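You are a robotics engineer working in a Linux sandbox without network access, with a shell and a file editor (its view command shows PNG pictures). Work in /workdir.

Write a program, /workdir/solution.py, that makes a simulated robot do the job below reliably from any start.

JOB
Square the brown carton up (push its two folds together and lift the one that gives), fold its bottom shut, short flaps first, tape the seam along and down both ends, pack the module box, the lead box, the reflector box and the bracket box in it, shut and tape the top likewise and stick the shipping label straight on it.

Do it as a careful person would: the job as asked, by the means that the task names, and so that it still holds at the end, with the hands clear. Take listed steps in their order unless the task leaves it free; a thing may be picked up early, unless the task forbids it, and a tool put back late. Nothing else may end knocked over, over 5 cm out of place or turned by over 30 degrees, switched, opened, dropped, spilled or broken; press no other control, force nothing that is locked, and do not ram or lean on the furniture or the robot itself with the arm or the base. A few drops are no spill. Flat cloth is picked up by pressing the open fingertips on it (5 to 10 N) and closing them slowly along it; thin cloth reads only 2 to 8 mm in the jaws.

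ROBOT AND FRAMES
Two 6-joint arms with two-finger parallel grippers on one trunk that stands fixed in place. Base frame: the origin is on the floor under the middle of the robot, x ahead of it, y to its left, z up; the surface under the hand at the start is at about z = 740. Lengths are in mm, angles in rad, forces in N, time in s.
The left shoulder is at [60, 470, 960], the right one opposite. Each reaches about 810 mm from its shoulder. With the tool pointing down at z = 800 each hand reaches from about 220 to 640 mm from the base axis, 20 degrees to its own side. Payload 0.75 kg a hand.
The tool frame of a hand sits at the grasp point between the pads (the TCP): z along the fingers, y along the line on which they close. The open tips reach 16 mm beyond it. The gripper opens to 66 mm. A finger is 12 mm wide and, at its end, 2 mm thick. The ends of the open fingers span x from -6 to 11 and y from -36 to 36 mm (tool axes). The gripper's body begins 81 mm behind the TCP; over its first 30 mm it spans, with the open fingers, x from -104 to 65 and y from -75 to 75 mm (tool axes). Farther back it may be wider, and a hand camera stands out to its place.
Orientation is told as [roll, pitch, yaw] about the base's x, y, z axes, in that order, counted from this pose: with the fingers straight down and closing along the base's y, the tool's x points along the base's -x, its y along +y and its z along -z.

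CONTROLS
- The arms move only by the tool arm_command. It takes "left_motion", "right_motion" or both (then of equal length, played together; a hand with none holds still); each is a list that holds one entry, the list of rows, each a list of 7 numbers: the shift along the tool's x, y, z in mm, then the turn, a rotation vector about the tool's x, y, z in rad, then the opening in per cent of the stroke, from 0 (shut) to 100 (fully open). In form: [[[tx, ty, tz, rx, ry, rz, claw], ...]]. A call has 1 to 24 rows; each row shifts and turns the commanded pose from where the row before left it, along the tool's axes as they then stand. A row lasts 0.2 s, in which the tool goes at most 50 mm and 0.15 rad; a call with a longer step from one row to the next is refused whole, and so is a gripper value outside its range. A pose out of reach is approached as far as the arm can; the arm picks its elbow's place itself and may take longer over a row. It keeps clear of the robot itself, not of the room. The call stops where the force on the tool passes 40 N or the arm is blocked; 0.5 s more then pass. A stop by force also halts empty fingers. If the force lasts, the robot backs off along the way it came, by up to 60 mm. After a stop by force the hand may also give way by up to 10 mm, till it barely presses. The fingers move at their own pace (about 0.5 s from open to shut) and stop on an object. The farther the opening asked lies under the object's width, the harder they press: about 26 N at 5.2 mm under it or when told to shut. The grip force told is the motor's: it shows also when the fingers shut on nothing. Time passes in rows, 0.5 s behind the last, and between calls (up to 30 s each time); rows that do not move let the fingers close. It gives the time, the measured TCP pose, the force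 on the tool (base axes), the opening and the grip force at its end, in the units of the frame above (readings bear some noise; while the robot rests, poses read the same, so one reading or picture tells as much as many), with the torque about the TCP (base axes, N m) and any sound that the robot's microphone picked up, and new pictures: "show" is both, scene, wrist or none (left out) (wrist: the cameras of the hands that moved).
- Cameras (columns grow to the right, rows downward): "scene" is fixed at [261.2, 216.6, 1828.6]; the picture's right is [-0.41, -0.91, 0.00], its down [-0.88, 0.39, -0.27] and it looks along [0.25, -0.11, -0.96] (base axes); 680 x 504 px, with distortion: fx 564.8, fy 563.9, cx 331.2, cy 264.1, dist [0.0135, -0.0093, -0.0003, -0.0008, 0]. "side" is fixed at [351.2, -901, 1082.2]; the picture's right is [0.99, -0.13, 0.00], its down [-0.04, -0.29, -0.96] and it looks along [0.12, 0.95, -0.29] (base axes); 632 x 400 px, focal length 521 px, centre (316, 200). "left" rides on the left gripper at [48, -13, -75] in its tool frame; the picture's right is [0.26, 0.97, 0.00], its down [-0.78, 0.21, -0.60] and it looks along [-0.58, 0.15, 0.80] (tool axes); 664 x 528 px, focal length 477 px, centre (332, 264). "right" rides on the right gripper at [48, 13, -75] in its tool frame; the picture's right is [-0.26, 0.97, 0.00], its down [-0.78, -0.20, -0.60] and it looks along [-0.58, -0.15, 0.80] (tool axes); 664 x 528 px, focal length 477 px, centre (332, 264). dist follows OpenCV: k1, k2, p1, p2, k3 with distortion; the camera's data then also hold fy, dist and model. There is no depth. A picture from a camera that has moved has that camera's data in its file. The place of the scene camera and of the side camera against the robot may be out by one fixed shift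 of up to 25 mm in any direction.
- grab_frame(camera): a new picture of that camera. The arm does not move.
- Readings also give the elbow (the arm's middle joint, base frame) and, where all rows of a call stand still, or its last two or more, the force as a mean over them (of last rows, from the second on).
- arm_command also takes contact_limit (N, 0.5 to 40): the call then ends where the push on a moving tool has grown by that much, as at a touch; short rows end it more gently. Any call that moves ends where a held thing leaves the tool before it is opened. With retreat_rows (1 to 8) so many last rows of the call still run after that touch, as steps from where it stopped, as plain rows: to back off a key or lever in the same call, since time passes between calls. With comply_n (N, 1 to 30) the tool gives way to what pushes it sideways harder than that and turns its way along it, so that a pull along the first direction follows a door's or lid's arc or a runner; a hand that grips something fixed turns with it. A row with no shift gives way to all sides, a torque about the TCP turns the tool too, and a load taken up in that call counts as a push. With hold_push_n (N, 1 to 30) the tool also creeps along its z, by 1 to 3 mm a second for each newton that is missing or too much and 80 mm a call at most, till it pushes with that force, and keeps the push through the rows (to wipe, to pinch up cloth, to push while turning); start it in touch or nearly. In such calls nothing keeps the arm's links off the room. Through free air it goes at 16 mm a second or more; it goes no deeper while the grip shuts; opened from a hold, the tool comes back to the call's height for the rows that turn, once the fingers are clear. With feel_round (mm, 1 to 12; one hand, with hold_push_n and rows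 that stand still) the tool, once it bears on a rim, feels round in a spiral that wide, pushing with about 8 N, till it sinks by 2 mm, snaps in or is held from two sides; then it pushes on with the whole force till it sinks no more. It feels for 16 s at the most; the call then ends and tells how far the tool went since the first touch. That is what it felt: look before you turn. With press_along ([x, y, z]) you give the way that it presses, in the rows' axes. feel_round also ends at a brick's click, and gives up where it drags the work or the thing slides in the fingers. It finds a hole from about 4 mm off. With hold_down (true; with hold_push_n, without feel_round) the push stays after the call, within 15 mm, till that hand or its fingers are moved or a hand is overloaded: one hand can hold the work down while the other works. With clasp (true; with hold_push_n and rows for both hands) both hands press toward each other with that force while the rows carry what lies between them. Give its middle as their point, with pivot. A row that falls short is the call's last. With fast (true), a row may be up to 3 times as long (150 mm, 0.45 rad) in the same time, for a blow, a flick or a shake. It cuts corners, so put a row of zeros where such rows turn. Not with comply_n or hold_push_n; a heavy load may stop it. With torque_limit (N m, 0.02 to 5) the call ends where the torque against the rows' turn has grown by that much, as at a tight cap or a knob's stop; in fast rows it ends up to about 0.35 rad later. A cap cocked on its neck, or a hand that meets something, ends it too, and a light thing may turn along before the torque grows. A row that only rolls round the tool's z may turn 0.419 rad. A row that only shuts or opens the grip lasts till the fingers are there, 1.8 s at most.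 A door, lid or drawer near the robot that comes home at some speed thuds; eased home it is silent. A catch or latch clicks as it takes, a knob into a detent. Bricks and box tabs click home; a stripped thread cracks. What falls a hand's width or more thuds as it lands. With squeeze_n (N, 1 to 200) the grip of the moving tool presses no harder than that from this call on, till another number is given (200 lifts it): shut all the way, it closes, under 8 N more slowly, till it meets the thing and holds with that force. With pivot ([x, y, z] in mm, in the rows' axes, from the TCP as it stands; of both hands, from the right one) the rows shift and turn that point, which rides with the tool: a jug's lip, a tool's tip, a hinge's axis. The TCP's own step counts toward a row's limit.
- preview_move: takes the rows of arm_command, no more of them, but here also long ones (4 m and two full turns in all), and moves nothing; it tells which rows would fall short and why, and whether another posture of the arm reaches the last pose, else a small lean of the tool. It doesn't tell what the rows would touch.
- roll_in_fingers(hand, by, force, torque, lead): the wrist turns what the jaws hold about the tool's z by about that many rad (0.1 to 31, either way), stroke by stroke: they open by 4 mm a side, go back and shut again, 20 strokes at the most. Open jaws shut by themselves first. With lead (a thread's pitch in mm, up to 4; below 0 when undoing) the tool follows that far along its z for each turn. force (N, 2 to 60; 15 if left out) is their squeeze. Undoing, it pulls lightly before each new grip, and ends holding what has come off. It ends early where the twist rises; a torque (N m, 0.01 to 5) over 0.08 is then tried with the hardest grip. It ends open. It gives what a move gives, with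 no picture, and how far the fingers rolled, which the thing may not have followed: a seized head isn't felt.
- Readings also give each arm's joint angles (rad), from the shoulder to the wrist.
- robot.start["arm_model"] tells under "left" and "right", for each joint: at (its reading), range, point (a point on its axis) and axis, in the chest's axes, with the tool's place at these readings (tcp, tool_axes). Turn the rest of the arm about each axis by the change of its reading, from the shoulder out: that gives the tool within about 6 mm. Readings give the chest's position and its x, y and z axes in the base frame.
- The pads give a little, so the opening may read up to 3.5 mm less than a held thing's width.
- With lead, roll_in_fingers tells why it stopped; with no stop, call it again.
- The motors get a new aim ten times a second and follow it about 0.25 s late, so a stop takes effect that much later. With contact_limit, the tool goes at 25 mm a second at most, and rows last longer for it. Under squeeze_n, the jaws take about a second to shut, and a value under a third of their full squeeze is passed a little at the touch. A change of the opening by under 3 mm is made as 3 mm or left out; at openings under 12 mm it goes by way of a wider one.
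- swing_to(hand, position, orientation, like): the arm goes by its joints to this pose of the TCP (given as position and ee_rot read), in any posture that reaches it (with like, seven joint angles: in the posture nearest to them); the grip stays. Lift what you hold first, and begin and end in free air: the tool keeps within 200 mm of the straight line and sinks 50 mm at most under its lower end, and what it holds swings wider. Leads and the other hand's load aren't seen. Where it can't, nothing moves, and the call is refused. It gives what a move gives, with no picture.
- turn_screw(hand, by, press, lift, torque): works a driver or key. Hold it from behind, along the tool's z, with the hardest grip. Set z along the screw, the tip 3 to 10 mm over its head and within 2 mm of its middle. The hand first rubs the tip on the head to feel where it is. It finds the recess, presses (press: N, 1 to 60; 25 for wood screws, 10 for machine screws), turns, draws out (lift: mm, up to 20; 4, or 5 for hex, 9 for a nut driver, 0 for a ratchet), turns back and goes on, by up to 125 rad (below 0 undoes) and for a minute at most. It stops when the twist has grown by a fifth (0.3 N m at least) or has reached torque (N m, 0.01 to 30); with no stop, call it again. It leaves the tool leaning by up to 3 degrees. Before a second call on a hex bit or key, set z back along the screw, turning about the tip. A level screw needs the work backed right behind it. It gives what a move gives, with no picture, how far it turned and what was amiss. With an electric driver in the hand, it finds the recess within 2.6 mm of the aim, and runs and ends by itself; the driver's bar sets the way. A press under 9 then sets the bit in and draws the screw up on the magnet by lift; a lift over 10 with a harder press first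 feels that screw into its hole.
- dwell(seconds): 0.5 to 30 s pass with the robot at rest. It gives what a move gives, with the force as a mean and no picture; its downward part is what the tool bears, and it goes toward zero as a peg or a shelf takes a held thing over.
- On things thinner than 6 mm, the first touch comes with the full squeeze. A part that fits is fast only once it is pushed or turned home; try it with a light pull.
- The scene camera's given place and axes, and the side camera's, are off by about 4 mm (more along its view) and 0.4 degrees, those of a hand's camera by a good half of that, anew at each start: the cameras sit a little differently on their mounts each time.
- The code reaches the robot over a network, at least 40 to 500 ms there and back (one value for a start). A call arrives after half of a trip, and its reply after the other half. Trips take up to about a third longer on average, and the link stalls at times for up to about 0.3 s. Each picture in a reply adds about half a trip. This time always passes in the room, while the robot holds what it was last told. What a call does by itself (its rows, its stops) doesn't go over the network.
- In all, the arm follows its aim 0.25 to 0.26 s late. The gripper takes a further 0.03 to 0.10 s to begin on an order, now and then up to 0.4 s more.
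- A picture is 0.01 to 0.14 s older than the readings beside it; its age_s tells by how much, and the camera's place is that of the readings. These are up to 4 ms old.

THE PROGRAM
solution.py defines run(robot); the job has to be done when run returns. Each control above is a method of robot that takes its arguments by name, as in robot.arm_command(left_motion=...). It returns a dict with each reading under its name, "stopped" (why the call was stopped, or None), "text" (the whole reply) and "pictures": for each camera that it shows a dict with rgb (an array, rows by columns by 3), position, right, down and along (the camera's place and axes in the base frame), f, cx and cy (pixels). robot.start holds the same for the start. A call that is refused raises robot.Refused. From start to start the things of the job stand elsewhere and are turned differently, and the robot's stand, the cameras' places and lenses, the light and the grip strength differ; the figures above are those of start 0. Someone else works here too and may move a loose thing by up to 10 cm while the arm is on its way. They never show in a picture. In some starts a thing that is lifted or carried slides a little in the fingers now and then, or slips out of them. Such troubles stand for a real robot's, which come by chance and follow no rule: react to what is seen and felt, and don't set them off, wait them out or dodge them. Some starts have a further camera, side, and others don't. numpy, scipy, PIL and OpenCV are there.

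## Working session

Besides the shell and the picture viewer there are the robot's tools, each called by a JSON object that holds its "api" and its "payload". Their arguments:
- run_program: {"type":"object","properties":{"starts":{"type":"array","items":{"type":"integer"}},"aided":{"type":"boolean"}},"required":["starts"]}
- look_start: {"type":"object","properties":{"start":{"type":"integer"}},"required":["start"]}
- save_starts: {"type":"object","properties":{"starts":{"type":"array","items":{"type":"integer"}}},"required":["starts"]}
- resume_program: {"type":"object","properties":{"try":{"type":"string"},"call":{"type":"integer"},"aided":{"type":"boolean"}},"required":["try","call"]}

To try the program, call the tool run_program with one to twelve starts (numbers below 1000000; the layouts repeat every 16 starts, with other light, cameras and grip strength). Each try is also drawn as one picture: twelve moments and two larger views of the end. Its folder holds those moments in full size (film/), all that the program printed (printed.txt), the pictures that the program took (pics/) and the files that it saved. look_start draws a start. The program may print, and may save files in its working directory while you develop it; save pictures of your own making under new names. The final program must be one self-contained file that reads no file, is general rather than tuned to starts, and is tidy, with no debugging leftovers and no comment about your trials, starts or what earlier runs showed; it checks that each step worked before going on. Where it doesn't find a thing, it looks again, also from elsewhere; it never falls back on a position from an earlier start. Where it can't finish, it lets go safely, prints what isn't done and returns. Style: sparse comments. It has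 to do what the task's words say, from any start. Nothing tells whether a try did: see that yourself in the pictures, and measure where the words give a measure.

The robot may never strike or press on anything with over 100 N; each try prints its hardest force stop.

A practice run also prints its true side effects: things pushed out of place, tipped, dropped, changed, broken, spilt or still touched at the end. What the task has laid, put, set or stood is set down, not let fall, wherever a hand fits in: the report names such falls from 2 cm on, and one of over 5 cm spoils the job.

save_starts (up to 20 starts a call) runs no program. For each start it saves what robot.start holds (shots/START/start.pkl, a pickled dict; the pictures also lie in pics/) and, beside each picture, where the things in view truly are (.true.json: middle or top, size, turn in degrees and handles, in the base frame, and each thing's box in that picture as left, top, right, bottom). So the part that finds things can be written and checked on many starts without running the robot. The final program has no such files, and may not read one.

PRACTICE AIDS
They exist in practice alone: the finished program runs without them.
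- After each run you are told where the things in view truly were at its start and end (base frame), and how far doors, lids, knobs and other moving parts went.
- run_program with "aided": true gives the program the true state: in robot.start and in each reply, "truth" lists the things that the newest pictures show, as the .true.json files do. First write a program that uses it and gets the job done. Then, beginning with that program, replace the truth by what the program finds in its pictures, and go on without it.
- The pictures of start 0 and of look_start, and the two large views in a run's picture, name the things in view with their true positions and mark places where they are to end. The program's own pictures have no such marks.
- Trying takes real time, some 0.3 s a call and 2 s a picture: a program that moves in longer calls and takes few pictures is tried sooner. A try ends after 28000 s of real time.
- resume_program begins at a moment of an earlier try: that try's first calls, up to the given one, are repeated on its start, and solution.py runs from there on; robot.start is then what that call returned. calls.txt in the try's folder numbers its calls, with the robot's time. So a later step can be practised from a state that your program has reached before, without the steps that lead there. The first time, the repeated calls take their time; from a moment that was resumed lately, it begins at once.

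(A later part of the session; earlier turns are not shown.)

```bash
cd /workdir && ls && wc -l src/*.py
```

```text
__pycache__
build.sh
old
pics
runs
shots
solution.py
src
start0
tmp
   371 src/a_core.py
   222 src/b_room.py
   199 src/c_vision.py
   177 src/d_calib.py
   100 src/dev.py
   316 src/e_things.py
   292 src/f_square.py
   245 src/g_flaps.py
   203 src/h_tape.py
   178 src/i_pack.py
     6 src/j_label.py
    63 src/k_run.py
  2372 total
```

```bash
cd /workdir && cat src/a_core.py src/b_room.py
```

```text
"""Squares up, tapes, packs, shuts and labels the shipping carton with two soft arms."""
import cv2
import numpy as np
from scipy.ndimage import gaussian_filter1d, map_coordinates
from scipy.optimize import least_squares
from scipy.spatial.transform import Rotation

TABLE = 740.0
EX, EY, EZ = np.eye(3)
DOWN = np.diag([-1.0, 1.0, -1.0])
rad = np.radians


class Failed(Exception):
    """A step could not be done."""


def check(condition, trouble):
    if not condition:
        raise Failed(trouble)


# ---------------------------------------------------------------- geometry

def vec(*values):
    return np.array(values, float)


def unit(v):
    return np.asarray(v, float) / np.linalg.norm(v)


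def wrap(angle, period=2 * np.pi):
    return (angle + period / 2) % period - period / 2


def rot_x(a):
    c, s = np.cos(a), np.sin(a)
    return np.array([[1, 0, 0], [0, c, -s], [0, s, c]])


def rot_y(a):
    c, s = np.cos(a), np.sin(a)
    return np.array([[c, 0, s], [0, 1, 0], [-s, 0, c]])


def rot_z(a):
    c, s = np.cos(a), np.sin(a)
    return np.array([[c, -s, 0], [s, c, 0], [0, 0, 1]])


def from_rotvec(v):
    return cv2.Rodrigues(np.array(v, float))[0]


def to_rotvec(R):
    return Rotation.from_matrix(R).as_rotvec()


def pose(p=(0, 0, 0), R=np.eye(3)):
    T = np.eye(4)
    T[:3, :3], T[:3, 3] = R, p
    return T


def inv(T):
    return pose(-T[:3, :3].T @ T[:3, 3], T[:3, :3].T)


def apply(T, points):
    return np.asarray(points, float) @ T[:3, :3].T + T[:3, 3]


def shifted(T, d):
    return pose(T[:3, 3] + d, T[:3, :3])


def nudged(T, x):
    """T moved by x[:3] and turned about its own origin by x[3:], both in base axes."""
    return pose(T[:3, 3] + x[:3], from_rotvec(x[3:6]) @ T[:3, :3])


def planar(x, y, yaw, z=TABLE):
    return pose((x, y, z), rot_z(yaw))


def heading(T):
    return np.arctan2(T[1, 0], T[0, 0])


def azimuth_of(direction):
    return np.degrees(np.arctan2(direction[1], direction[0]))


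def blend(A, B, t):
    turn = to_rotvec(A[:3, :3].T @ B[:3, :3])
    return pose(A[:3, 3] + t * (B[:3, 3] - A[:3, 3]), A[:3, :3] @ from_rotvec(t * turn))


def apart(A, B):
    return np.linalg.norm(A[:3, 3] - B[:3, 3]), np.linalg.norm(to_rotvec(A[:3, :3].T @ B[:3, :3]))


def tool_axes(along, across):
    """Tool orientation with the fingers along `along`, closing as near along `across` as can be."""
    z = unit(along)
    x = unit(np.cross(across, z))
    return np.column_stack([x, np.cross(z, x), z])


def line(A, B, step=20.0, turn=0.09):
    """Poses from A (left out) to B."""
    d, a = apart(A, B)
    n = max(1, int(np.ceil(max(d / step, a / turn))))
    return [blend(A, B, (k + 1) / n) for k in range(n)]


def through(poses, step=20.0, turn=0.09):
    return [T for A, B in zip(poses, poses[1:]) for T in line(A, B, step, turn)]


# ---------------------------------------------------------------- arms

UPPER, FORE, HAND, CRANK = 305.9, 300.0, 199.7, 0.1974
LOW = vec(-3.054, -1.815, 0.035, -3.054, -1.832, -3.054)
HIGH = vec(3.054, 1.221, 3.106, 3.054, 2.199, 3.054)
STROKE = 66.0
TIP = vec(3, 0, 16)
# mass (kg) of upper arm, forearm, wrist and hand
MASSES = (0.8, 0.85, 0.15, 0.75)
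# joint stiffness in N m per rad
STIFFNESS = vec(155, 210, 300, 80, 120, 30)


def margin(q):
    return min((q - LOW).min(), (HIGH - q).min())


class Arm:
    """Kinematics of one arm, its calibration, and what it was last told."""

    def __init__(self, name, start):
        self.name = name
        self.side = 1 if name == "left" else -1
        model = start["arm_model"][name]
        self.shoulder = vec(*model["point"][1]) + start["chest position"]
        self.calibrate(np.zeros(18))
        self.read(start)
        self.q = np.delete(model["at"], 2)
        self.aim, self.way, self.trim = self.q.copy(), np.zeros(6), np.zeros(6)
        self.told = self.forward(self.q)
        self.claw = 100.0
        self.load = []
        self.carried = np.zeros((0, 3))
        self.mount = inv(self.told) @ camera_pose(start["pictures"][name])

    def calibrate(self, x):
        """x: joint zeros, shift and turn of the arm's foot, shift and turn of its camera."""
        self.zero = x[:6]
        self.foot = pose(self.shoulder + x[6:9], from_rotvec(x[9:12])) @ pose(-self.shoulder)
        self.lens = pose(x[12:15], from_rotvec(x[15:18]))

    def read(self, reply):
        self.q = np.delete(reply[self.name + "_joint angles"], 2)
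        R = Rotation.from_euler("xyz", reply[self.name + "_ee_rot"]).as_matrix() @ DOWN
        for q in self.backward(pose(reply[self.name + "_position"], R)):
            if np.abs(wrap(q - self.q)).max() < 0.05:
                self.q = self.q + wrap(q - self.q)
        self.width = reply[self.name + "_gripper_width"]

    def links(self, q):
        """Joint axes, elbow, wrist and tool orientation of the nominal arm."""
        m = -self.side
        A = rot_z(m * q[0])
        B = A @ rot_y(q[1] + q[2])
        C = B @ rot_z(m * q[3])
        R = C @ rot_y(q[4]) @ rot_z(m * q[5])
        elbow = self.shoulder + UPPER * (A @ rot_y(q[1] + CRANK))[:, 2]
        axes = np.array([m * EZ, A[:, 1], A[:, 1], m * B[:, 2], C[:, 1], m * R[:, 2]])
        return axes, elbow, elbow + FORE * B[:, 2], R

    def forward(self, q):
        _, _, wrist, R = self.links(q)
        return pose(wrist + HAND * R[:, 2], R)

    def backward(self, T):
        m = -self.side
        d = T[:3, 3] - HAND * T[:3, 2] - self.shoulder
        c = (d @ d - UPPER ** 2 - FORE ** 2) / (2 * UPPER * FORE)
        if abs(c) > 1:
            return []
        bend = np.arccos(c)
        lean = np.arctan2(np.hypot(d[0], d[1]), d[2]) - np.arctan2(FORE * np.sin(bend), UPPER + FORE * c)
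        yaw = np.arctan2(d[1], d[0])
        M = (rot_z(yaw) @ rot_y(lean + bend)).T @ T[:3, :3]
        return [vec(m * yaw, lean - CRANK, bend + CRANK, m * np.arctan2(s * M[1, 2], s * M[0, 2]),
                    s * np.arccos(np.clip(M[2, 2], -1, 1)), m * np.arctan2(s * M[2, 1], -s * M[2, 0]))
                for s in (1, -1)]

    def place(self, q=None):
        """True pose of the tool at these joint readings."""
        return self.foot @ self.forward((self.q if q is None else q) + self.zero)

    def goal(self):
        return self.place(self.aim)

    def miss(self):
        """How far the fingertips rest from their aim."""
        return apply(self.place(), TIP) - apply(self.goal(), TIP)

    def postures(self, T):
        return [q - self.zero for q in self.backward(inv(self.foot) @ T)]

    def solve(self, T, near):
        """The joint readings for a true pose that go on from `near`; None if out of reach."""
        found = [near + wrap(q - near) for q in self.postures(T)]
        return min(found, key=lambda q: np.abs(q - near).sum()) if found else None

    def torque(self, q, force, point, first=5):
        """Joint torques (N m) from a force at a point carried by joint `first`."""
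        axes, elbow, wrist, _ = self.links(q)
        centres = np.array([self.shoulder, self.shoulder, elbow, wrist, wrist, wrist])
        t = (axes * np.cross(point - centres, force)).sum(1) / 1000
        t[first + 1:] = 0
        return t

    def lag(self, q, way):
        """How far each joint rests from its command, by gravity and by friction against `way`."""
        _, elbow, wrist, R = self.links(q)
        centres = (0.3 * self.shoulder + 0.7 * elbow, 0.4 * elbow + 0.6 * wrist,
                   wrist + 40 * R[:, 2], wrist + R @ (-12, 0, 100))
        t = sum(self.torque(q, -9.81 * m * EZ, c, j) for m, c, j in zip(MASSES, centres, (1, 2, 4, 5)))
        sag = vec(0, 0.23 + 0.145 * t[1], 0.25, 0.57 * t[3], 0.47 * t[4], 0)
        return rad(sag - way * vec(0.19, 0.51 + 0.078 * t[1], 0.52, 0.2, 0.25, 0.22))

    def command_for(self, q, load=()):
        """Takes q as the next aim and gives the angles to tell; a load is (force, point in the tool)."""
        self.way = np.clip(self.way + (q - self.aim) / rad(0.07), -1, 1)
        self.aim = q
        T = self.forward(q)
        bend = sum(self.torque(q, f, apply(T, p)) for f, p in (*self.load, *load)) / STIFFNESS
        told = q - self.lag(q, self.way) - bend + self.trim
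        return np.clip(told, LOW + vec(0, 0, CRANK + 0.03, 0, 0, 0), HIGH)


def camera_pose(picture):
    return pose(picture["position"], Rotation.from_matrix(
        np.column_stack([picture["right"], picture["down"], picture["along"]])).as_matrix())


class Rig:
    """Moves the arms along true poses and takes calibrated pictures."""

    def __init__(self, robot):
        self.robot = robot
        self.left, self.right = Arm("left", robot.start), Arm("right", robot.start)
        self.arms = (self.left, self.right)
        self.scene_error = np.zeros(6)
        self.white = {}
        self.heard = ""

    def call(self, name, **arguments):
        reply = getattr(self.robot, name)(**arguments)
        self.heard += " ".join(row for row in reply["text"].splitlines() if row.startswith("heard"))
        if "left_position" in reply:
            for arm in self.arms:
                arm.read(reply)
        return reply

    def other(self, arm):
        return self.right if arm is self.left else self.left

    def swing(self, arm, q):
        """A move through free air to these joint readings; False if the robot refuses it."""
        before = arm.aim, arm.way, arm.trim
        arm.trim = np.zeros(6)
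        told = arm.command_for(q)
        T = arm.forward(told)
        try:
            reply = self.call("swing_to", hand=arm.name, position=T[:3, 3].tolist(),
                              orientation=Rotation.from_matrix(T[:3, :3] @ DOWN).as_euler("xyz").tolist(),
                              like=np.insert(told, 2, 0).tolist())
        except self.robot.Refused:
            arm.aim, arm.way, arm.trim = before
            return False
        arm.told = T
        if reply["stopped"]:
            self.resume(arm)
            raise Failed(reply["stopped"])
        return True

    def resume(self, arm):
        """After a stop, the command lies where the tool has got to."""
        arm.aim, arm.way, arm.trim = arm.q.copy(), np.zeros(6), np.zeros(6)
        arm.told = arm.forward(arm.q)

    def play(self, paths, claws=None, loads=None, **options):
        """Plays true poses, a row each, on one arm or both. claws and loads go by arm and row."""
        n = max(len(path) for path in paths.values())
        told = {}
        for arm, path in paths.items():
            qs = [arm.aim]
            for T in list(path) + [path[-1]] * (n - len(path)):
                q = arm.solve(T, qs[-1])
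                if q is None or margin(q) < -0.03:
                    raise Failed(f"the {arm.name} hand cannot reach {T[:3, 3].round()}")
                qs.append(q)
            told[arm] = qs[1:]
        for arm, qs in told.items():
            extra = (loads or {}).get(arm, [()] * n)
            told[arm] = [arm.forward(arm.command_for(q, e)) for q, e in zip(qs, extra)]
        rows = {arm: [] for arm in paths}
        for k in range(n):
            steps = [apart(arm.told, told[arm][k]) for arm in paths]
            parts = max(1, int(np.ceil(max(max(d / 48, a / 0.145) for d, a in steps))))
            for arm in paths:
                begin = arm.told
                if claws and arm in claws:
                    arm.claw = float(claws[arm][min(k, len(claws[arm]) - 1)])
                for j in range(parts):
                    T = blend(begin, told[arm][k], (j + 1) / parts)
                    D = inv(arm.told) @ T
                    rows[arm].append([*D[:3, 3].tolist(), *to_rotvec(D[:3, :3]).tolist(), arm.claw])
                    arm.told = T
        total = len(next(iter(rows.values())))
        size = int(np.ceil(total / np.ceil(total / 24)))
        for k in range(0, total, size):
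            reply = self.call("arm_command", **{arm.name + "_motion": [r[k:k + size]] for arm, r in rows.items()},
                              **options)
            if reply["stopped"]:
                for arm in paths:
                    self.resume(arm)
                raise Failed(reply["stopped"])

    def move(self, arm, *poses, step=25.0, turn=0.1):
        self.play({arm: through([arm.goal(), *poses], step, turn)})

    def wait(self, seconds):
        for _ in range(int(np.ceil(seconds / 30))):
            self.call("dwell", seconds=min(seconds, 30))

    def grip(self, arm, opening, **options):
        """Opens or shuts the fingers to so many mm and gives the width they come to."""
        arm.claw = float(np.clip(100 * opening / STROKE, 0, 100))
        self.call("arm_command", **{arm.name + "_motion": [[[0, 0, 0, 0, 0, 0, arm.claw]] * 3]}, **options)
        return arm.width

    def settle(self, *arms, within=1.5, rounds=3):
        """Trims the commands till the free arms rest on their aims."""
        for _ in range(rounds):
            off = [arm for arm in arms if apart(arm.place(), arm.goal())[0] > within]
            if not off:
                break
            for arm in off:
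                error = arm.aim - arm.q
                arm.trim = arm.trim + np.clip(error, -0.06, 0.06) * np.abs(arm.way)
                arm.way = np.where(np.abs(error) > rad(0.04), np.sign(error), arm.way)
            self.play({arm: [arm.goal()] for arm in off})

    def look(self, arm=None):
        """A picture from an arm's camera or, with no arm, from the scene camera."""
        name = arm.name if arm else "scene"
        picture = self.call("grab_frame", camera=name)["pictures"][name]
        view = View(picture, self.white.get(name), arm)
        if arm:
            view.q = arm.solve(arm.foot @ view.T @ inv(arm.mount), arm.q)
            view.q = arm.q if view.q is None else view.q + arm.zero
            view.T = arm.place(view.q) @ arm.lens @ arm.mount
        else:
            view.T = nudged(view.T, self.scene_error)
        return view


# ---------------------------------------------------------------- room to move

RING = np.array([(np.cos(a), np.sin(a)) for a in rad(np.arange(7.5, 360, 15))])


def beyond(a, b):
    """The signed distance from a corner, given the distances from its two sides."""
    return np.where((a > 0) & (b > 0), np.sqrt(a * a + b * b), np.maximum(a, b))


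class Solid:
    """A box about the origin of T, its upright edges rounded off by `radius`."""

    def __init__(self, T, size, radius=0.0):
        self.T, self.size, self.radius = T, vec(*size), radius

    def distance(self, points):
        x, y, z = np.abs(self.T[:3, :3].T @ (np.reshape(points, (-1, 3)) - self.T[:3, 3]).T) - self.size[:, None] / 2
        return beyond(beyond(x + self.radius, y + self.radius) - self.radius, z)

    def corners(self):
        ring = RING if self.radius else RING[3::6]
        ring = np.sign(ring) * (self.size[:2] / 2 - self.radius) + self.radius * ring
        return apply(self.T, [(x, y, z * self.size[2] / 2) for z in (-1, 1) for x, y in ring])

    def points(self, spacing=22):
        return apply(self.T, block(*[(-half, half) for half in self.size / 2], spacing))


def block(xs, ys, zs, spacing=22):
    axes = [np.linspace(a, b, 2 + int(abs(b - a) / spacing)) for a, b in (xs, ys, zs)]
    return np.stack(np.meshgrid(*axes), -1).reshape(-1, 3)


BODY = np.vstack([block((-21, 21), (-76, 76), (-98, -75)), block((24, 64), (-24, 24), (-92, -73)),
                  block((-108, -40), (-22, 22), (-136, -99)), block((-38, 30), (-25, 25), (-215, -110), 35)])
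PLATE = Solid(pose((-20, 0, 808)), (400, 1300, 50))
TOP = Solid(pose((600, 0, TABLE - 50)), (1000, 3000, 100))


def finger_points(opening, spared=0.0):
    """Points on both fingers, leaving out the last `spared` mm."""
    points = []
    for back in np.linspace(spared, 66, 6):
        t = back / 66
        for x in (-3 - 23 * t, 3, 9 + 18 * t):
            for y in (opening / 2 + 8 * t, opening / 2 + 2.5 + 27 * t):
                points += [(x, y, 16 - back), (x, -y, 16 - back)]
    return np.array(points)


OPEN_HAND, SHUT_HAND = (np.vstack([BODY, finger_points(opening)]) for opening in (STROKE, 0))


def room(poses, points, solids):
    """The least distance between the solids and these points of a tool at these poses."""
    P = np.vstack([apply(T, points) for T in poses])
    return min((solid.distance(P).min() for solid in solids), default=1e3)


def tip_at(point, R, tip=TIP):
    """The tool pose that has this tip at this point."""
    return pose(vec(*point) - R @ tip, R)


def posture_for(arm, poses, near=None):
    """The posture at the first pose from which the arm passes through them all with most to spare."""
    best = (-1.0, None)
    for first in arm.postures(poses[0]):
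        q, spare = first, 1.0
        for T in poses:
            last, q = q, arm.solve(T, q)
            if q is None:
                spare = -1.0
                break
            spare = min(spare, margin(q), 0.6 * (q[2] - 0.33), 0.7 - np.abs(q - last).max(),
                        0.1 + abs(q[4]))
        if near is not None:
            spare -= 0.01 * np.abs(first - near).sum()
        if spare > best[0]:
            best = (spare, first)
    return best


def lean(azimuth, tilt):
    """A direction `tilt` degrees off straight down, toward `azimuth` degrees."""
    a, t = rad(azimuth), rad(tilt)
    return vec(np.sin(t) * np.cos(a), np.sin(t) * np.sin(a), -np.cos(t))


def stance(azimuth, tilt, roll=0.0):
    """Tool axes for a leaning hand; with no roll its fingers lie side by side, the camera underneath."""
    return tool_axes(lean(azimuth, tilt), vec(-np.sin(rad(azimuth)), np.cos(rad(azimuth)), 0)) @ rot_z(rad(roll))


def touch(point, normal, R, out=0.0):
    """The pose in which shut fingertips meet a face at this point."""
    return tip_at(point + normal * (out + np.abs(normal @ R)[:2] @ (6, 2.25)), R)


def rate(arm, options, points, solids, enough=20.0, moving=()):
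    """Of (cost, poses, tag) options, the one that the arm passes best: its whole cost, tag and first posture."""
    ranked = []
    for cost, poses, tag in options:
        if np.linalg.norm(np.array(poses)[:, :3] @ (0, 0, -HAND, 1) - arm.shoulder, axis=1).max() > UPPER + FORE + 10:
            continue
        clear = min(room(poses, points, solids), room(poses, OPEN_HAND, [PLATE]),
                    *(room([T], points, there) for T, there in zip(poses, moving)))
        if clear > 4:
            ranked.append((cost + 2 * max(0.0, 1 - clear / enough) ** 2, poses, tag))
    best = None
    for cost, poses, tag in sorted(ranked, key=lambda option: option[0]):
        if best and cost > best[0]:
            break
        spare, q = posture_for(arm, poses[:1] + through(poses, 20, 0.15), arm.aim)
        cost += 3 * max(0.0, 1 - spare / 0.25) ** 2
        if spare > -0.02 and (best is None or cost < best[0]):
            best = (cost, tag, q)
    check(best, f"the {arm.name} hand finds no way to get there")
    return best


def choose(*arguments):
    return rate(*arguments)[1:]


def cheapest(plan, candidates, tried=30):
    """Of (least cost, candidate) pairs, the result of the plan that costs least; plan gives (cost, result)."""
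    best, trouble = None, Failed("there is no room")
    for least, candidate in sorted(candidates, key=lambda pair: pair[0])[:tried]:
        if best and least > best[0] - 0.2:
            break
        try:
            cost, result = plan(candidate)
        except Failed as why:
            trouble = why
            continue
        if best is None or least + cost < best[0]:
            best = (least + cost, result)
    if best is None:
        raise trouble
    return best[1]


def hand_solids(T, opening):
    return [Solid(T @ pose((3, 0, 2)), (26, opening + 20, 28)), Solid(T @ pose((0, 0, -42)), (54, opening + 56, 64)),
            Solid(T @ pose((0, 0, -86)), (44, 154, 26)), Solid(T @ pose((44, 0, -83)), (44, 50, 24)),
            Solid(T @ pose((-50, 0, -117)), (122, 48, 42)), Solid(T @ pose((0, 0, -165)), (70, 70, 110), 20)]


def arm_solids(arm):
    _, elbow, wrist, _ = arm.links(arm.aim)
    fore = pose((elbow + wrist) / 2, tool_axes(wrist - elbow, vec(0.3, 1, 0.1)))
    upper = pose((elbow + arm.shoulder) / 2, tool_axes(elbow - arm.shoulder, vec(0.3, 1, 0.1)))
    return [Solid(fore, (70, 70, FORE + 50), 30), Solid(upper, (80, 80, UPPER + 50), 30),
            *hand_solids(arm.goal(), arm.width)]


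def clearance(arm, q, points, solids):
    """The least room that the hand, what it carries and the forearm have in this posture."""
    _, elbow, wrist, R = arm.links(q + arm.zero)
    P = np.vstack([points @ R.T + wrist + HAND * R[:, 2], np.linspace(elbow, wrist, 7)])
    P = apply(arm.foot, P)
    least = np.min([solid.distance(P) for solid in solids], axis=0)
    return min(least[:-7].min(), least[-7:].min() - 38)


def route(arm, goal, points, solids, want=28.0):
    """Postures that lead to `goal` by straight joint moves with room to spare, or None."""
    def tool(q):
        return arm.forward(q)[:3, 3]

    ends = [(tool(q), min(clearance(arm, q, points, solids), want) - 4) for q in (arm.aim, goal)]

    def free(a, b):
        n = 2 + int(np.abs((b - a) * (620, 620, 500, 200, 250, 110)).sum() / 35)
        for t in sorted(np.linspace(0, 1, n), key=lambda t: abs(t - 0.5)):
            q = a + t * (b - a)
            need = min([want] + [least + 0.15 * np.linalg.norm(tool(q) - p) for p, least in ends])
            if clearance(arm, q, points, solids) < need:
                return False
        return True

    def raised(q, up, back):
        T = shifted(arm.place(q) @ pose((0, 0, -back)), up * EZ)
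        found = arm.solve(T, q)
        return found if found is not None and margin(found) > 0 and found[2] > 0.35 else None

    if free(arm.aim, goal):
        return [goal]
    lifts = [(60, 0), (0, 70), (120, 30), (60, 110), (200, 60), (280, 110)]
    outs = [arm.aim] + [q for q in (raised(arm.aim, *lift) for lift in lifts) if q is not None and free(arm.aim, q)]
    ins = [goal] + [q for q in (raised(goal, *lift) for lift in lifts) if q is not None and free(q, goal)]
    pairs = sorted(((i, j) for i in range(len(outs)) for j in range(len(ins))), key=sum)
    for i, j in pairs[1:]:
        if free(outs[i], ins[j]):
            return [outs[i]] * (i > 0) + [ins[j]] * (j > 0) + [goal]
    rng = np.random.default_rng(0)
    for _ in range(250):
        a, b = outs[rng.integers(len(outs))], ins[rng.integers(len(ins))]
        via = a + rng.uniform(0.2, 0.8, 6) * (b - a) + rng.normal(0, 0.3, 6) - vec(0, 0.3, 0, 0, 0, 0)
        if margin(via) > 0.05 and via[2] > 0.4 and free(a, via) and free(via, b):
            return [a, via, b, goal]
    return None


def travel(rig, arm, goal, solids):
    """Takes the arm through free air to a posture."""
    points = np.vstack([BODY, finger_points(max(arm.width, arm.claw * STROKE / 100)), arm.carried])
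    solids = [*solids, PLATE, TOP, *arm_solids(rig.other(arm))]
    way = route(arm, goal, points, solids) or route(arm, goal, points, solids, 12.0)
    check(way, f"the {arm.name} arm finds no free way")
    for q in way:
        first = arm.aim
        n = int(np.ceil(np.abs((q - first) * (1, 1, 1, 0.6, 0.8, 0.3)).max() / 0.7 - 1e-3))
        for k in range(1, n + 1):
            between = first + (q - first) * k / n
            if k < n and abs(between[4]) < 0.15:
                between[4] = np.copysign(0.15, between[4])
            check(rig.swing(arm, between) or k < n, f"the {arm.name} arm cannot swing on")
```

```bash
cd /workdir && cat src/e_things.py
```

```text
# ---------------------------------------------------------------- the things of the job

BOXES = {"module box": (150, 58, 36), "lead box": (80, 55, 30),
         "reflector box": (70, 52, 22), "bracket box": (76, 44, 32)}
# hue from, hue to, least saturation
TINTS = {"module box": (17, 37, 0.52), "lead box": (41, 66, 0.42), "reflector box": (-18, 14, 0.4),
         "bracket box": (210, 242, 0.42), "tape gun": (-18, 14, 0.42)}
WEIGHTS = {"module box": 1.5, "lead box": 0.6, "reflector box": 0.3, "bracket box": 0.6, "tape gun": 3.5, "label": 0.0}
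ROLLER, ROLL, HANDLE = vec(142, -50, 0), vec(37, 9.5, 0), vec(-88.5, -18, 0)
GUN_LEVEL, LABEL_LEVEL = 29.0, 75.0
LABEL = (114, 76, 0.4)
BOARD, BOARD_LEAN = (427, 305), rad(30)
CARD_THICK = 3.4
# heights of the long flaps' hinges, standing on the open top flaps and on the shut bottom
BOTTOM_UP, UPRIGHT = FLAP + HEIGHT, HEIGHT + CARD_THICK / 2


def gun_solids(T):
    return [Solid(T @ pose(ROLL), (106, 106, 58), 53), Solid(T @ pose(HANDLE), (130, 22, 34)),
            Solid(T @ pose(ROLLER), (24, 24, 54), 12), Solid(T @ pose((108, -22, 0), rot_z(-0.6)), (85, 44, 54))]


def gun_red(T):
    return [Solid(T @ pose(ROLL + 24.5 * EZ), (72, 72, 2), 36), Solid(T @ pose(HANDLE), (129, 22, 34), 3)]


def board_plate(T, thick=4.0):
    return [Solid(T @ pose(R=rot_y(BOARD_LEAN)) @ pose((thick / 2, 0, BOARD[1] / 2)), (thick, *BOARD))]


class Carton:
    """Where the carton is and how it is folded. Its frame has x along the seam and z toward the open end.

    Sides 0 to 3 face +y, -x, -y and +x. Angles are in degrees.
    """

    def __init__(self, place, level=BOTTOM_UP, angle=90.0, lying=False, short=0.0, long=0.0):
        self.place, self.level, self.angle, self.lying = place, level, angle, lying
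        self.short, self.long = short, long

    def but(self, **changes):
        return Carton(**{**vars(self), **changes})

    def facing_away(self):
        """The same carton with its x pointing away from the robot."""
        return self.but(place=self.place @ pose(R=rot_z(np.pi * (self.place[0, 0] < 0))))

    def frame(self):
        """A lying carton's place is the middle of the wall beneath, with x toward its top flaps."""
        if not self.lying:
            return self.place
        a = rad(self.angle)
        return self.place @ pose((RIM_X, -WIDTH / 2 * np.cos(a), WIDTH / 2 * np.sin(a) + CARD_THICK),
                                 np.column_stack([-EY, EZ, -EX]))

    def corner(self, k):
        a = rad(self.angle)
        ahead = LENGTH / 2 * (1 - 2 * (k % 2)) + WIDTH / 2 * np.cos(a)
        return vec(ahead, WIDTH / 2 * np.sin(a), 0) * (1 - 2 * (k % 4 // 2))

    def wall(self, k):
        """A frame at the foot of a side, in the middle of the card, with x inward."""
        a, b = self.corner(k), self.corner(k + 1)
        along = unit(a - b)
        inward = np.cross(along, EZ)
        return self.frame() @ pose((a + b - CARD_THICK * inward) / 2, np.column_stack([inward, along, EZ]))

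    def flap(self, k, fold):
        """A frame in a flap's hinge, with z along the flap and x out of its inner face."""
        return self.wall(k) @ pose((0, 0, self.level - 4 * (k % 2)), rot_y(rad(fold)))

    def panels(self, thick=CARD_THICK, sides=range(4)):
        """Walls and flaps, thickened outward."""
        found, out = [], (CARD_THICK - thick) / 2
        for k in sides:
            span, fold = (WIDTH, self.short) if k % 2 else (LENGTH, self.long)
            overlap = 2 * CARD_THICK * np.sin(rad(self.angle))
            found += [Solid(self.wall(k) @ pose((out, 0, self.level / 2)), (thick, span + overlap, self.level)),
                      Solid(self.flap(k, fold) @ pose((out, 0, FLAP / 2)), (thick, span - 6, FLAP))]
        return found

    def seen(self):
        floor = [Solid(self.place @ pose((0, 0, 4)), (LENGTH, WIDTH, 8))] * (self.level == UPRIGHT)
        lid = [Solid(self.place @ pose((0, 0, self.level)), (LENGTH, WIDTH, 2))] * (self.long > 80)
        return self.panels() + floor + lid

    def bulk(self):
        T = self.place
        corners = apply(inv(T), np.vstack([panel.corners() for panel in self.panels()]))
        low, high = corners.min(0), corners.max(0)
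        return Solid(T @ pose((low + high) / 2), high - low)


def flat_values(T):
    return vec(T[0, 3], T[1, 3], heading(T))


class Job:
    """What is known of the table, and the looking that keeps it up to date."""

    def __init__(self, rig):
        self.rig = rig
        self.rng = np.random.default_rng(1)
        self.carton = self.board = self.edge = self.feeder = None
        self.places, self.sizes = {}, {name: vec(*size) for name, size in {**BOXES, "label": LABEL}.items()}
        self.loose = ["tape gun", "label", *BOXES]
        self.packed = {}
        self.held = {}
        self.way_back = {}

    def body(self, name, T):
        return gun_solids(T) if name == "tape gun" else [Solid(T, self.sizes[name])]

    def things(self, *skip):
        feeder = [Solid(self.feeder @ pose((36, 0, -LABEL_LEVEL / 2)), (112, 124, LABEL_LEVEL))] if self.feeder is not None else []
        return feeder + [solid for name, T in self.places.items() if name not in skip for solid in self.body(name, T)]

    def solids(self, *skip):
        """All that stands on the table but the carton."""
        return self.things(*skip) + board_plate(self.board, 120.0)

    def in_hands(self, skip=None):
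        return [solid for arm, (name, hold) in self.held.items() if arm is not skip
                for solid in self.body(name, arm.place() @ inv(hold))]

    def take_up(self, arm, name, hold):
        """Notes that a hand holds a thing; hold is the tool's pose in the thing's frame."""
        self.held[arm] = name, hold
        self.places.pop(name, None)
        arm.carried = np.vstack([solid.points(30) if solid.radius == 0 else solid.corners()
                                 for solid in self.body(name, inv(hold))])
        arm.load = [(-WEIGHTS[name] * EZ, apply(inv(hold), (15 * (name == "tape gun"), 0, 0)))]

    def let_go(self, arm):
        self.held.pop(arm, None)
        arm.carried, arm.load = np.zeros((0, 3)), []

    def check_grip(self, arm):
        name, hold = self.held[arm]
        if arm.width < 12:
            self.let_go(arm)
            raise Failed(f"the {name} has slipped out of the fingers")

    def put_back(self, arm):
        """Sets what a hand holds down where it came from."""
        name, hold = self.held[arm]
        way, opening = self.way_back[arm]
        self.go(arm, posture_for(arm, way[::-1], arm.aim)[1])
        self.rig.play({arm: way[::-1]})
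        self.let_go(arm)
        self.rig.grip(arm, opening)
        self.places[name] = way[0] @ inv(hold)
        self.rig.move(arm, way[0] @ pose((0, 0, -60)), step=12)

    def go(self, arm, posture, opening=None):
        """Takes an arm through free air to a posture."""
        if opening is not None and abs(arm.claw * STROKE / 100 - opening) > 1:
            self.rig.grip(arm, opening)
        carton = self.carton.panels() if self.carton.long < -20 else [self.carton.bulk()]
        travel(self.rig, arm, posture, self.solids() + self.in_hands(arm) + carton)

    def park(self, *arms):
        for arm in arms or self.rig.arms:
            if arm not in self.held and np.abs(arm.aim - parked(arm)).max() > 0.05:
                self.go(arm, parked(arm))

    def peek(self, arm, target, directions, distance=260.0):
        """A hand camera's picture of the target; directions list (azimuth, tilt) as for lean, best first."""
        options = []
        for k, (azimuth, tilt) in enumerate(directions):
            for spin in (180, 0, 90, 270):
                T = aim_camera(arm, target - distance * lean(azimuth, tilt), target, rad(azimuth + spin + 1))
                options.append((k / 4, [T], None))
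        solids = self.solids() + self.in_hands() + [self.carton.bulk(), TOP] + arm_solids(self.rig.other(arm))
        self.go(arm, choose(arm, options, OPEN_HAND, solids, 40)[1], STROKE)
        self.rig.wait(0.5)
        return self.rig.look(arm)

    def overlook(self, arm, target):
        """A picture of the target from above, on the arm's side of it."""
        toward = azimuth_of(target - arm.shoulder)
        return self.peek(arm, target, [(toward + turn, tilt) for tilt in (30, 45, 15) for turn in (0, 30, -30)], 330)

    def hidden(self, view, solids):
        arms = [solid for arm in self.rig.arms if arm is not view.arm for solid in arm_solids(arm)]
        return grown(view.shade(arms + [PLATE]), 4) | grown(view.shade(solids), 2) | view.fingers()

    def on_table(self, point):
        return self.edge - 20 < point[0] < self.edge + 560 and abs(point[1]) < 680

    def sight(self, view, name):
        """Looks for a thing in a picture, first where it was. Tells whether it is in sight."""
        alike = [] if name == "label" else self.things(name, "label") + self.in_hands()
        hidden = self.hidden(view, alike + [self.carton.bulk()])
        mask, middles = blobs((view.pale() if name == "label" else view.tinted(*TINTS[name])) & ~hidden, 120)
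        if name in BOXES:
            a, b, c = BOXES[name]
            forms = [(size, size[2] / 2) for size in (self.sizes[name], *map(np.array, ((a, b, c), (a, c, b), (b, c, a))))]
        else:
            forms = [(LABEL, LABEL_LEVEL) if name == "label" else (None, GUN_LEVEL)]

        def guesses(size, level):
            points = [view.on_plane(middle, TABLE + (2 * level - 4 if size is None else level)) for middle in middles]
            yaws = rad(np.arange(-180, 180, 15) if size is None else np.arange(-90, 90, 30))
            return [vec(*(p - rot_z(yaw) @ ROLL * (size is None))[:2], yaw)
                    for p in points if self.on_table(p) for yaw in yaws]

        trials = [(*forms[0], [flat_values(self.places[name])], 0.45)] if name in self.places else []
        for size, level, starts, least in trials + [(*form, guesses(*form), 0.8) for form in forms]:
            def shape(x):
                T = planar(*x, TABLE + level)
                return gun_red(T) if size is None else [Solid(T, size)]

            fit, share, x = best_fit(view, mask, hidden, shape, starts, (30, 30, 0.5), 3)
            if fit > 0.82 and share > least:
                self.places[name] = planar(*x, TABLE + level)
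                if name in BOXES:
                    self.sizes[name] = size
                elif name == "label":
                    self.places[name] = self.feeder = toward_feeder(view, self.places[name])
                return True
        return False

    def sight_carton(self, view, expected, free=(), wide=True):
        """Fits each of these cartons to a picture, with some of its angles free. Gives the best, or None."""
        mask = cv2.GaussianBlur(view.warmth(), (0, 0), 0.7) > 0.052
        hidden = self.hidden(view, self.things("label") + self.in_hands() + board_plate(self.board))
        spread = (30, 30, 0.3, *[15] * len(free))
        shifts = [np.r_[dx, dy, rad(turn), [0] * len(free)] for dx in range(-120, 121, 40)
                  for dy in range(-120, 121, 40) for turn in (-40, -20, 0, 20, 40)]
        best = (0.88, None)
        for steps in ([0], shifts)[:1 + wide]:
            for carton in expected:
                def moved(x):
                    return carton.but(place=planar(*x[:3]), **dict(zip(free, x[3:])))

                first = np.r_[flat_values(carton.place), [getattr(carton, name) for name in free]]
                fit, share, x = best_fit(view, mask, hidden, lambda v: moved(v).seen(),
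                                         [first + step for step in steps], spread, 4)
                if fit > best[0] and share > 0.3:
                    best = (fit, moved(x))
            if best[0] > 0.93:
                break
        return best[1]

    def sight_fixtures(self, view):
        """Finds the table's front edge and the instruction board."""
        xs, ys = np.arange(120, 420, 2.0), np.arange(-450, 450, 4.0)
        top = view.flatten(pose((0, 0, TABLE)), xs, ys, np.float32(view.tinted(185, 240, 0.09)))
        self.edge = xs[np.argmax(np.convolve(top.mean(1) > 0.25, np.ones(10))[9:] > 9.5)]
        guesses = [vec(self.edge + dx, y, 0) for dx in (440, 490, 540) for y in range(-200, 201, 80)]
        fit, _, x = best_fit(view, blobs(view.pale(), 6000)[0], self.hidden(view, []),
                             lambda v: board_plate(planar(*v)), guesses, (40, 60, 0.2))
        check(fit > 0.75, "the instruction board is not in sight")
        self.board = planar(*x)

    def glance(self):
        """Makes sure, from where the arms are, that nothing has been moved meanwhile."""
        view, before = self.rig.look(), dict(self.places)
        for name, T in before.items():
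            if name in self.loose and self.sight(view, name):
                check(apart(T, self.places[name])[0] < 25, f"the {name} was moved")
                self.places[name] = T
        seen = self.sight_carton(view, [self.carton], wide=False)
        if seen is None:
            seen = self.sight_carton(view, [self.carton])
        check(seen is None or apart(seen.place, self.carton.place)[0] < 25, "the carton was moved")

    def find(self, name, view):
        """Finds a thing in the scene picture or, failing that, with the hands' cameras."""
        if self.sight(view, name):
            return
        spots = [vec(self.edge + dx, y, TABLE) for y in (300, -300, 500, -500, 100, -100) for dx in (120, 300)]
        for spot in ([self.places[name][:3, 3]] if name in self.places else []) + spots:
            arm = self.rig.left if spot[1] > 0 else self.rig.right
            try:
                found = arm not in self.held and self.sight(self.overlook(arm, spot), name)
            except Failed:
                continue
            self.park(arm)
            if found:
                return
        raise Failed(f"the {name} is nowhere in sight")

    def survey(self, *expected, free=(), wanted=()):
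        """Stands back and looks at the whole table. The carton has to be one of those expected."""
        self.park()
        view, expected = self.rig.look(), expected or [self.carton]
        for _ in range(2):
            for name in self.loose:
                self.sight(view, name)
            seen = self.sight_carton(view, expected, free)
            if seen is None or apart(seen.place, self.carton.place)[0] < 25:
                break
            self.carton = seen
        for arm in self.rig.arms:
            if seen is None and arm not in self.held:
                seen = self.sight_carton(self.overlook(arm, self.carton.bulk().T[:3, 3]), expected, free)
                self.park(arm)
        check(seen, "the carton is not as it should be")
        self.carton = seen
        for name in wanted:
            self.find(name, view)


def toward_feeder(view, T):
    """The label's frame, turned so that its x points to the dark feeder under it."""
    ends = [view.flatten(T, side * np.arange(63.0, 78, 3), np.arange(-40.0, 41, 8)).mean() for side in (1, -1)]
    return T if ends[0] <= ends[1] else T @ pose(R=rot_z(np.pi))


def take_stock(job):
    job.sight_fixtures(job.rig.look())
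    job.survey(wanted=job.loose)
```

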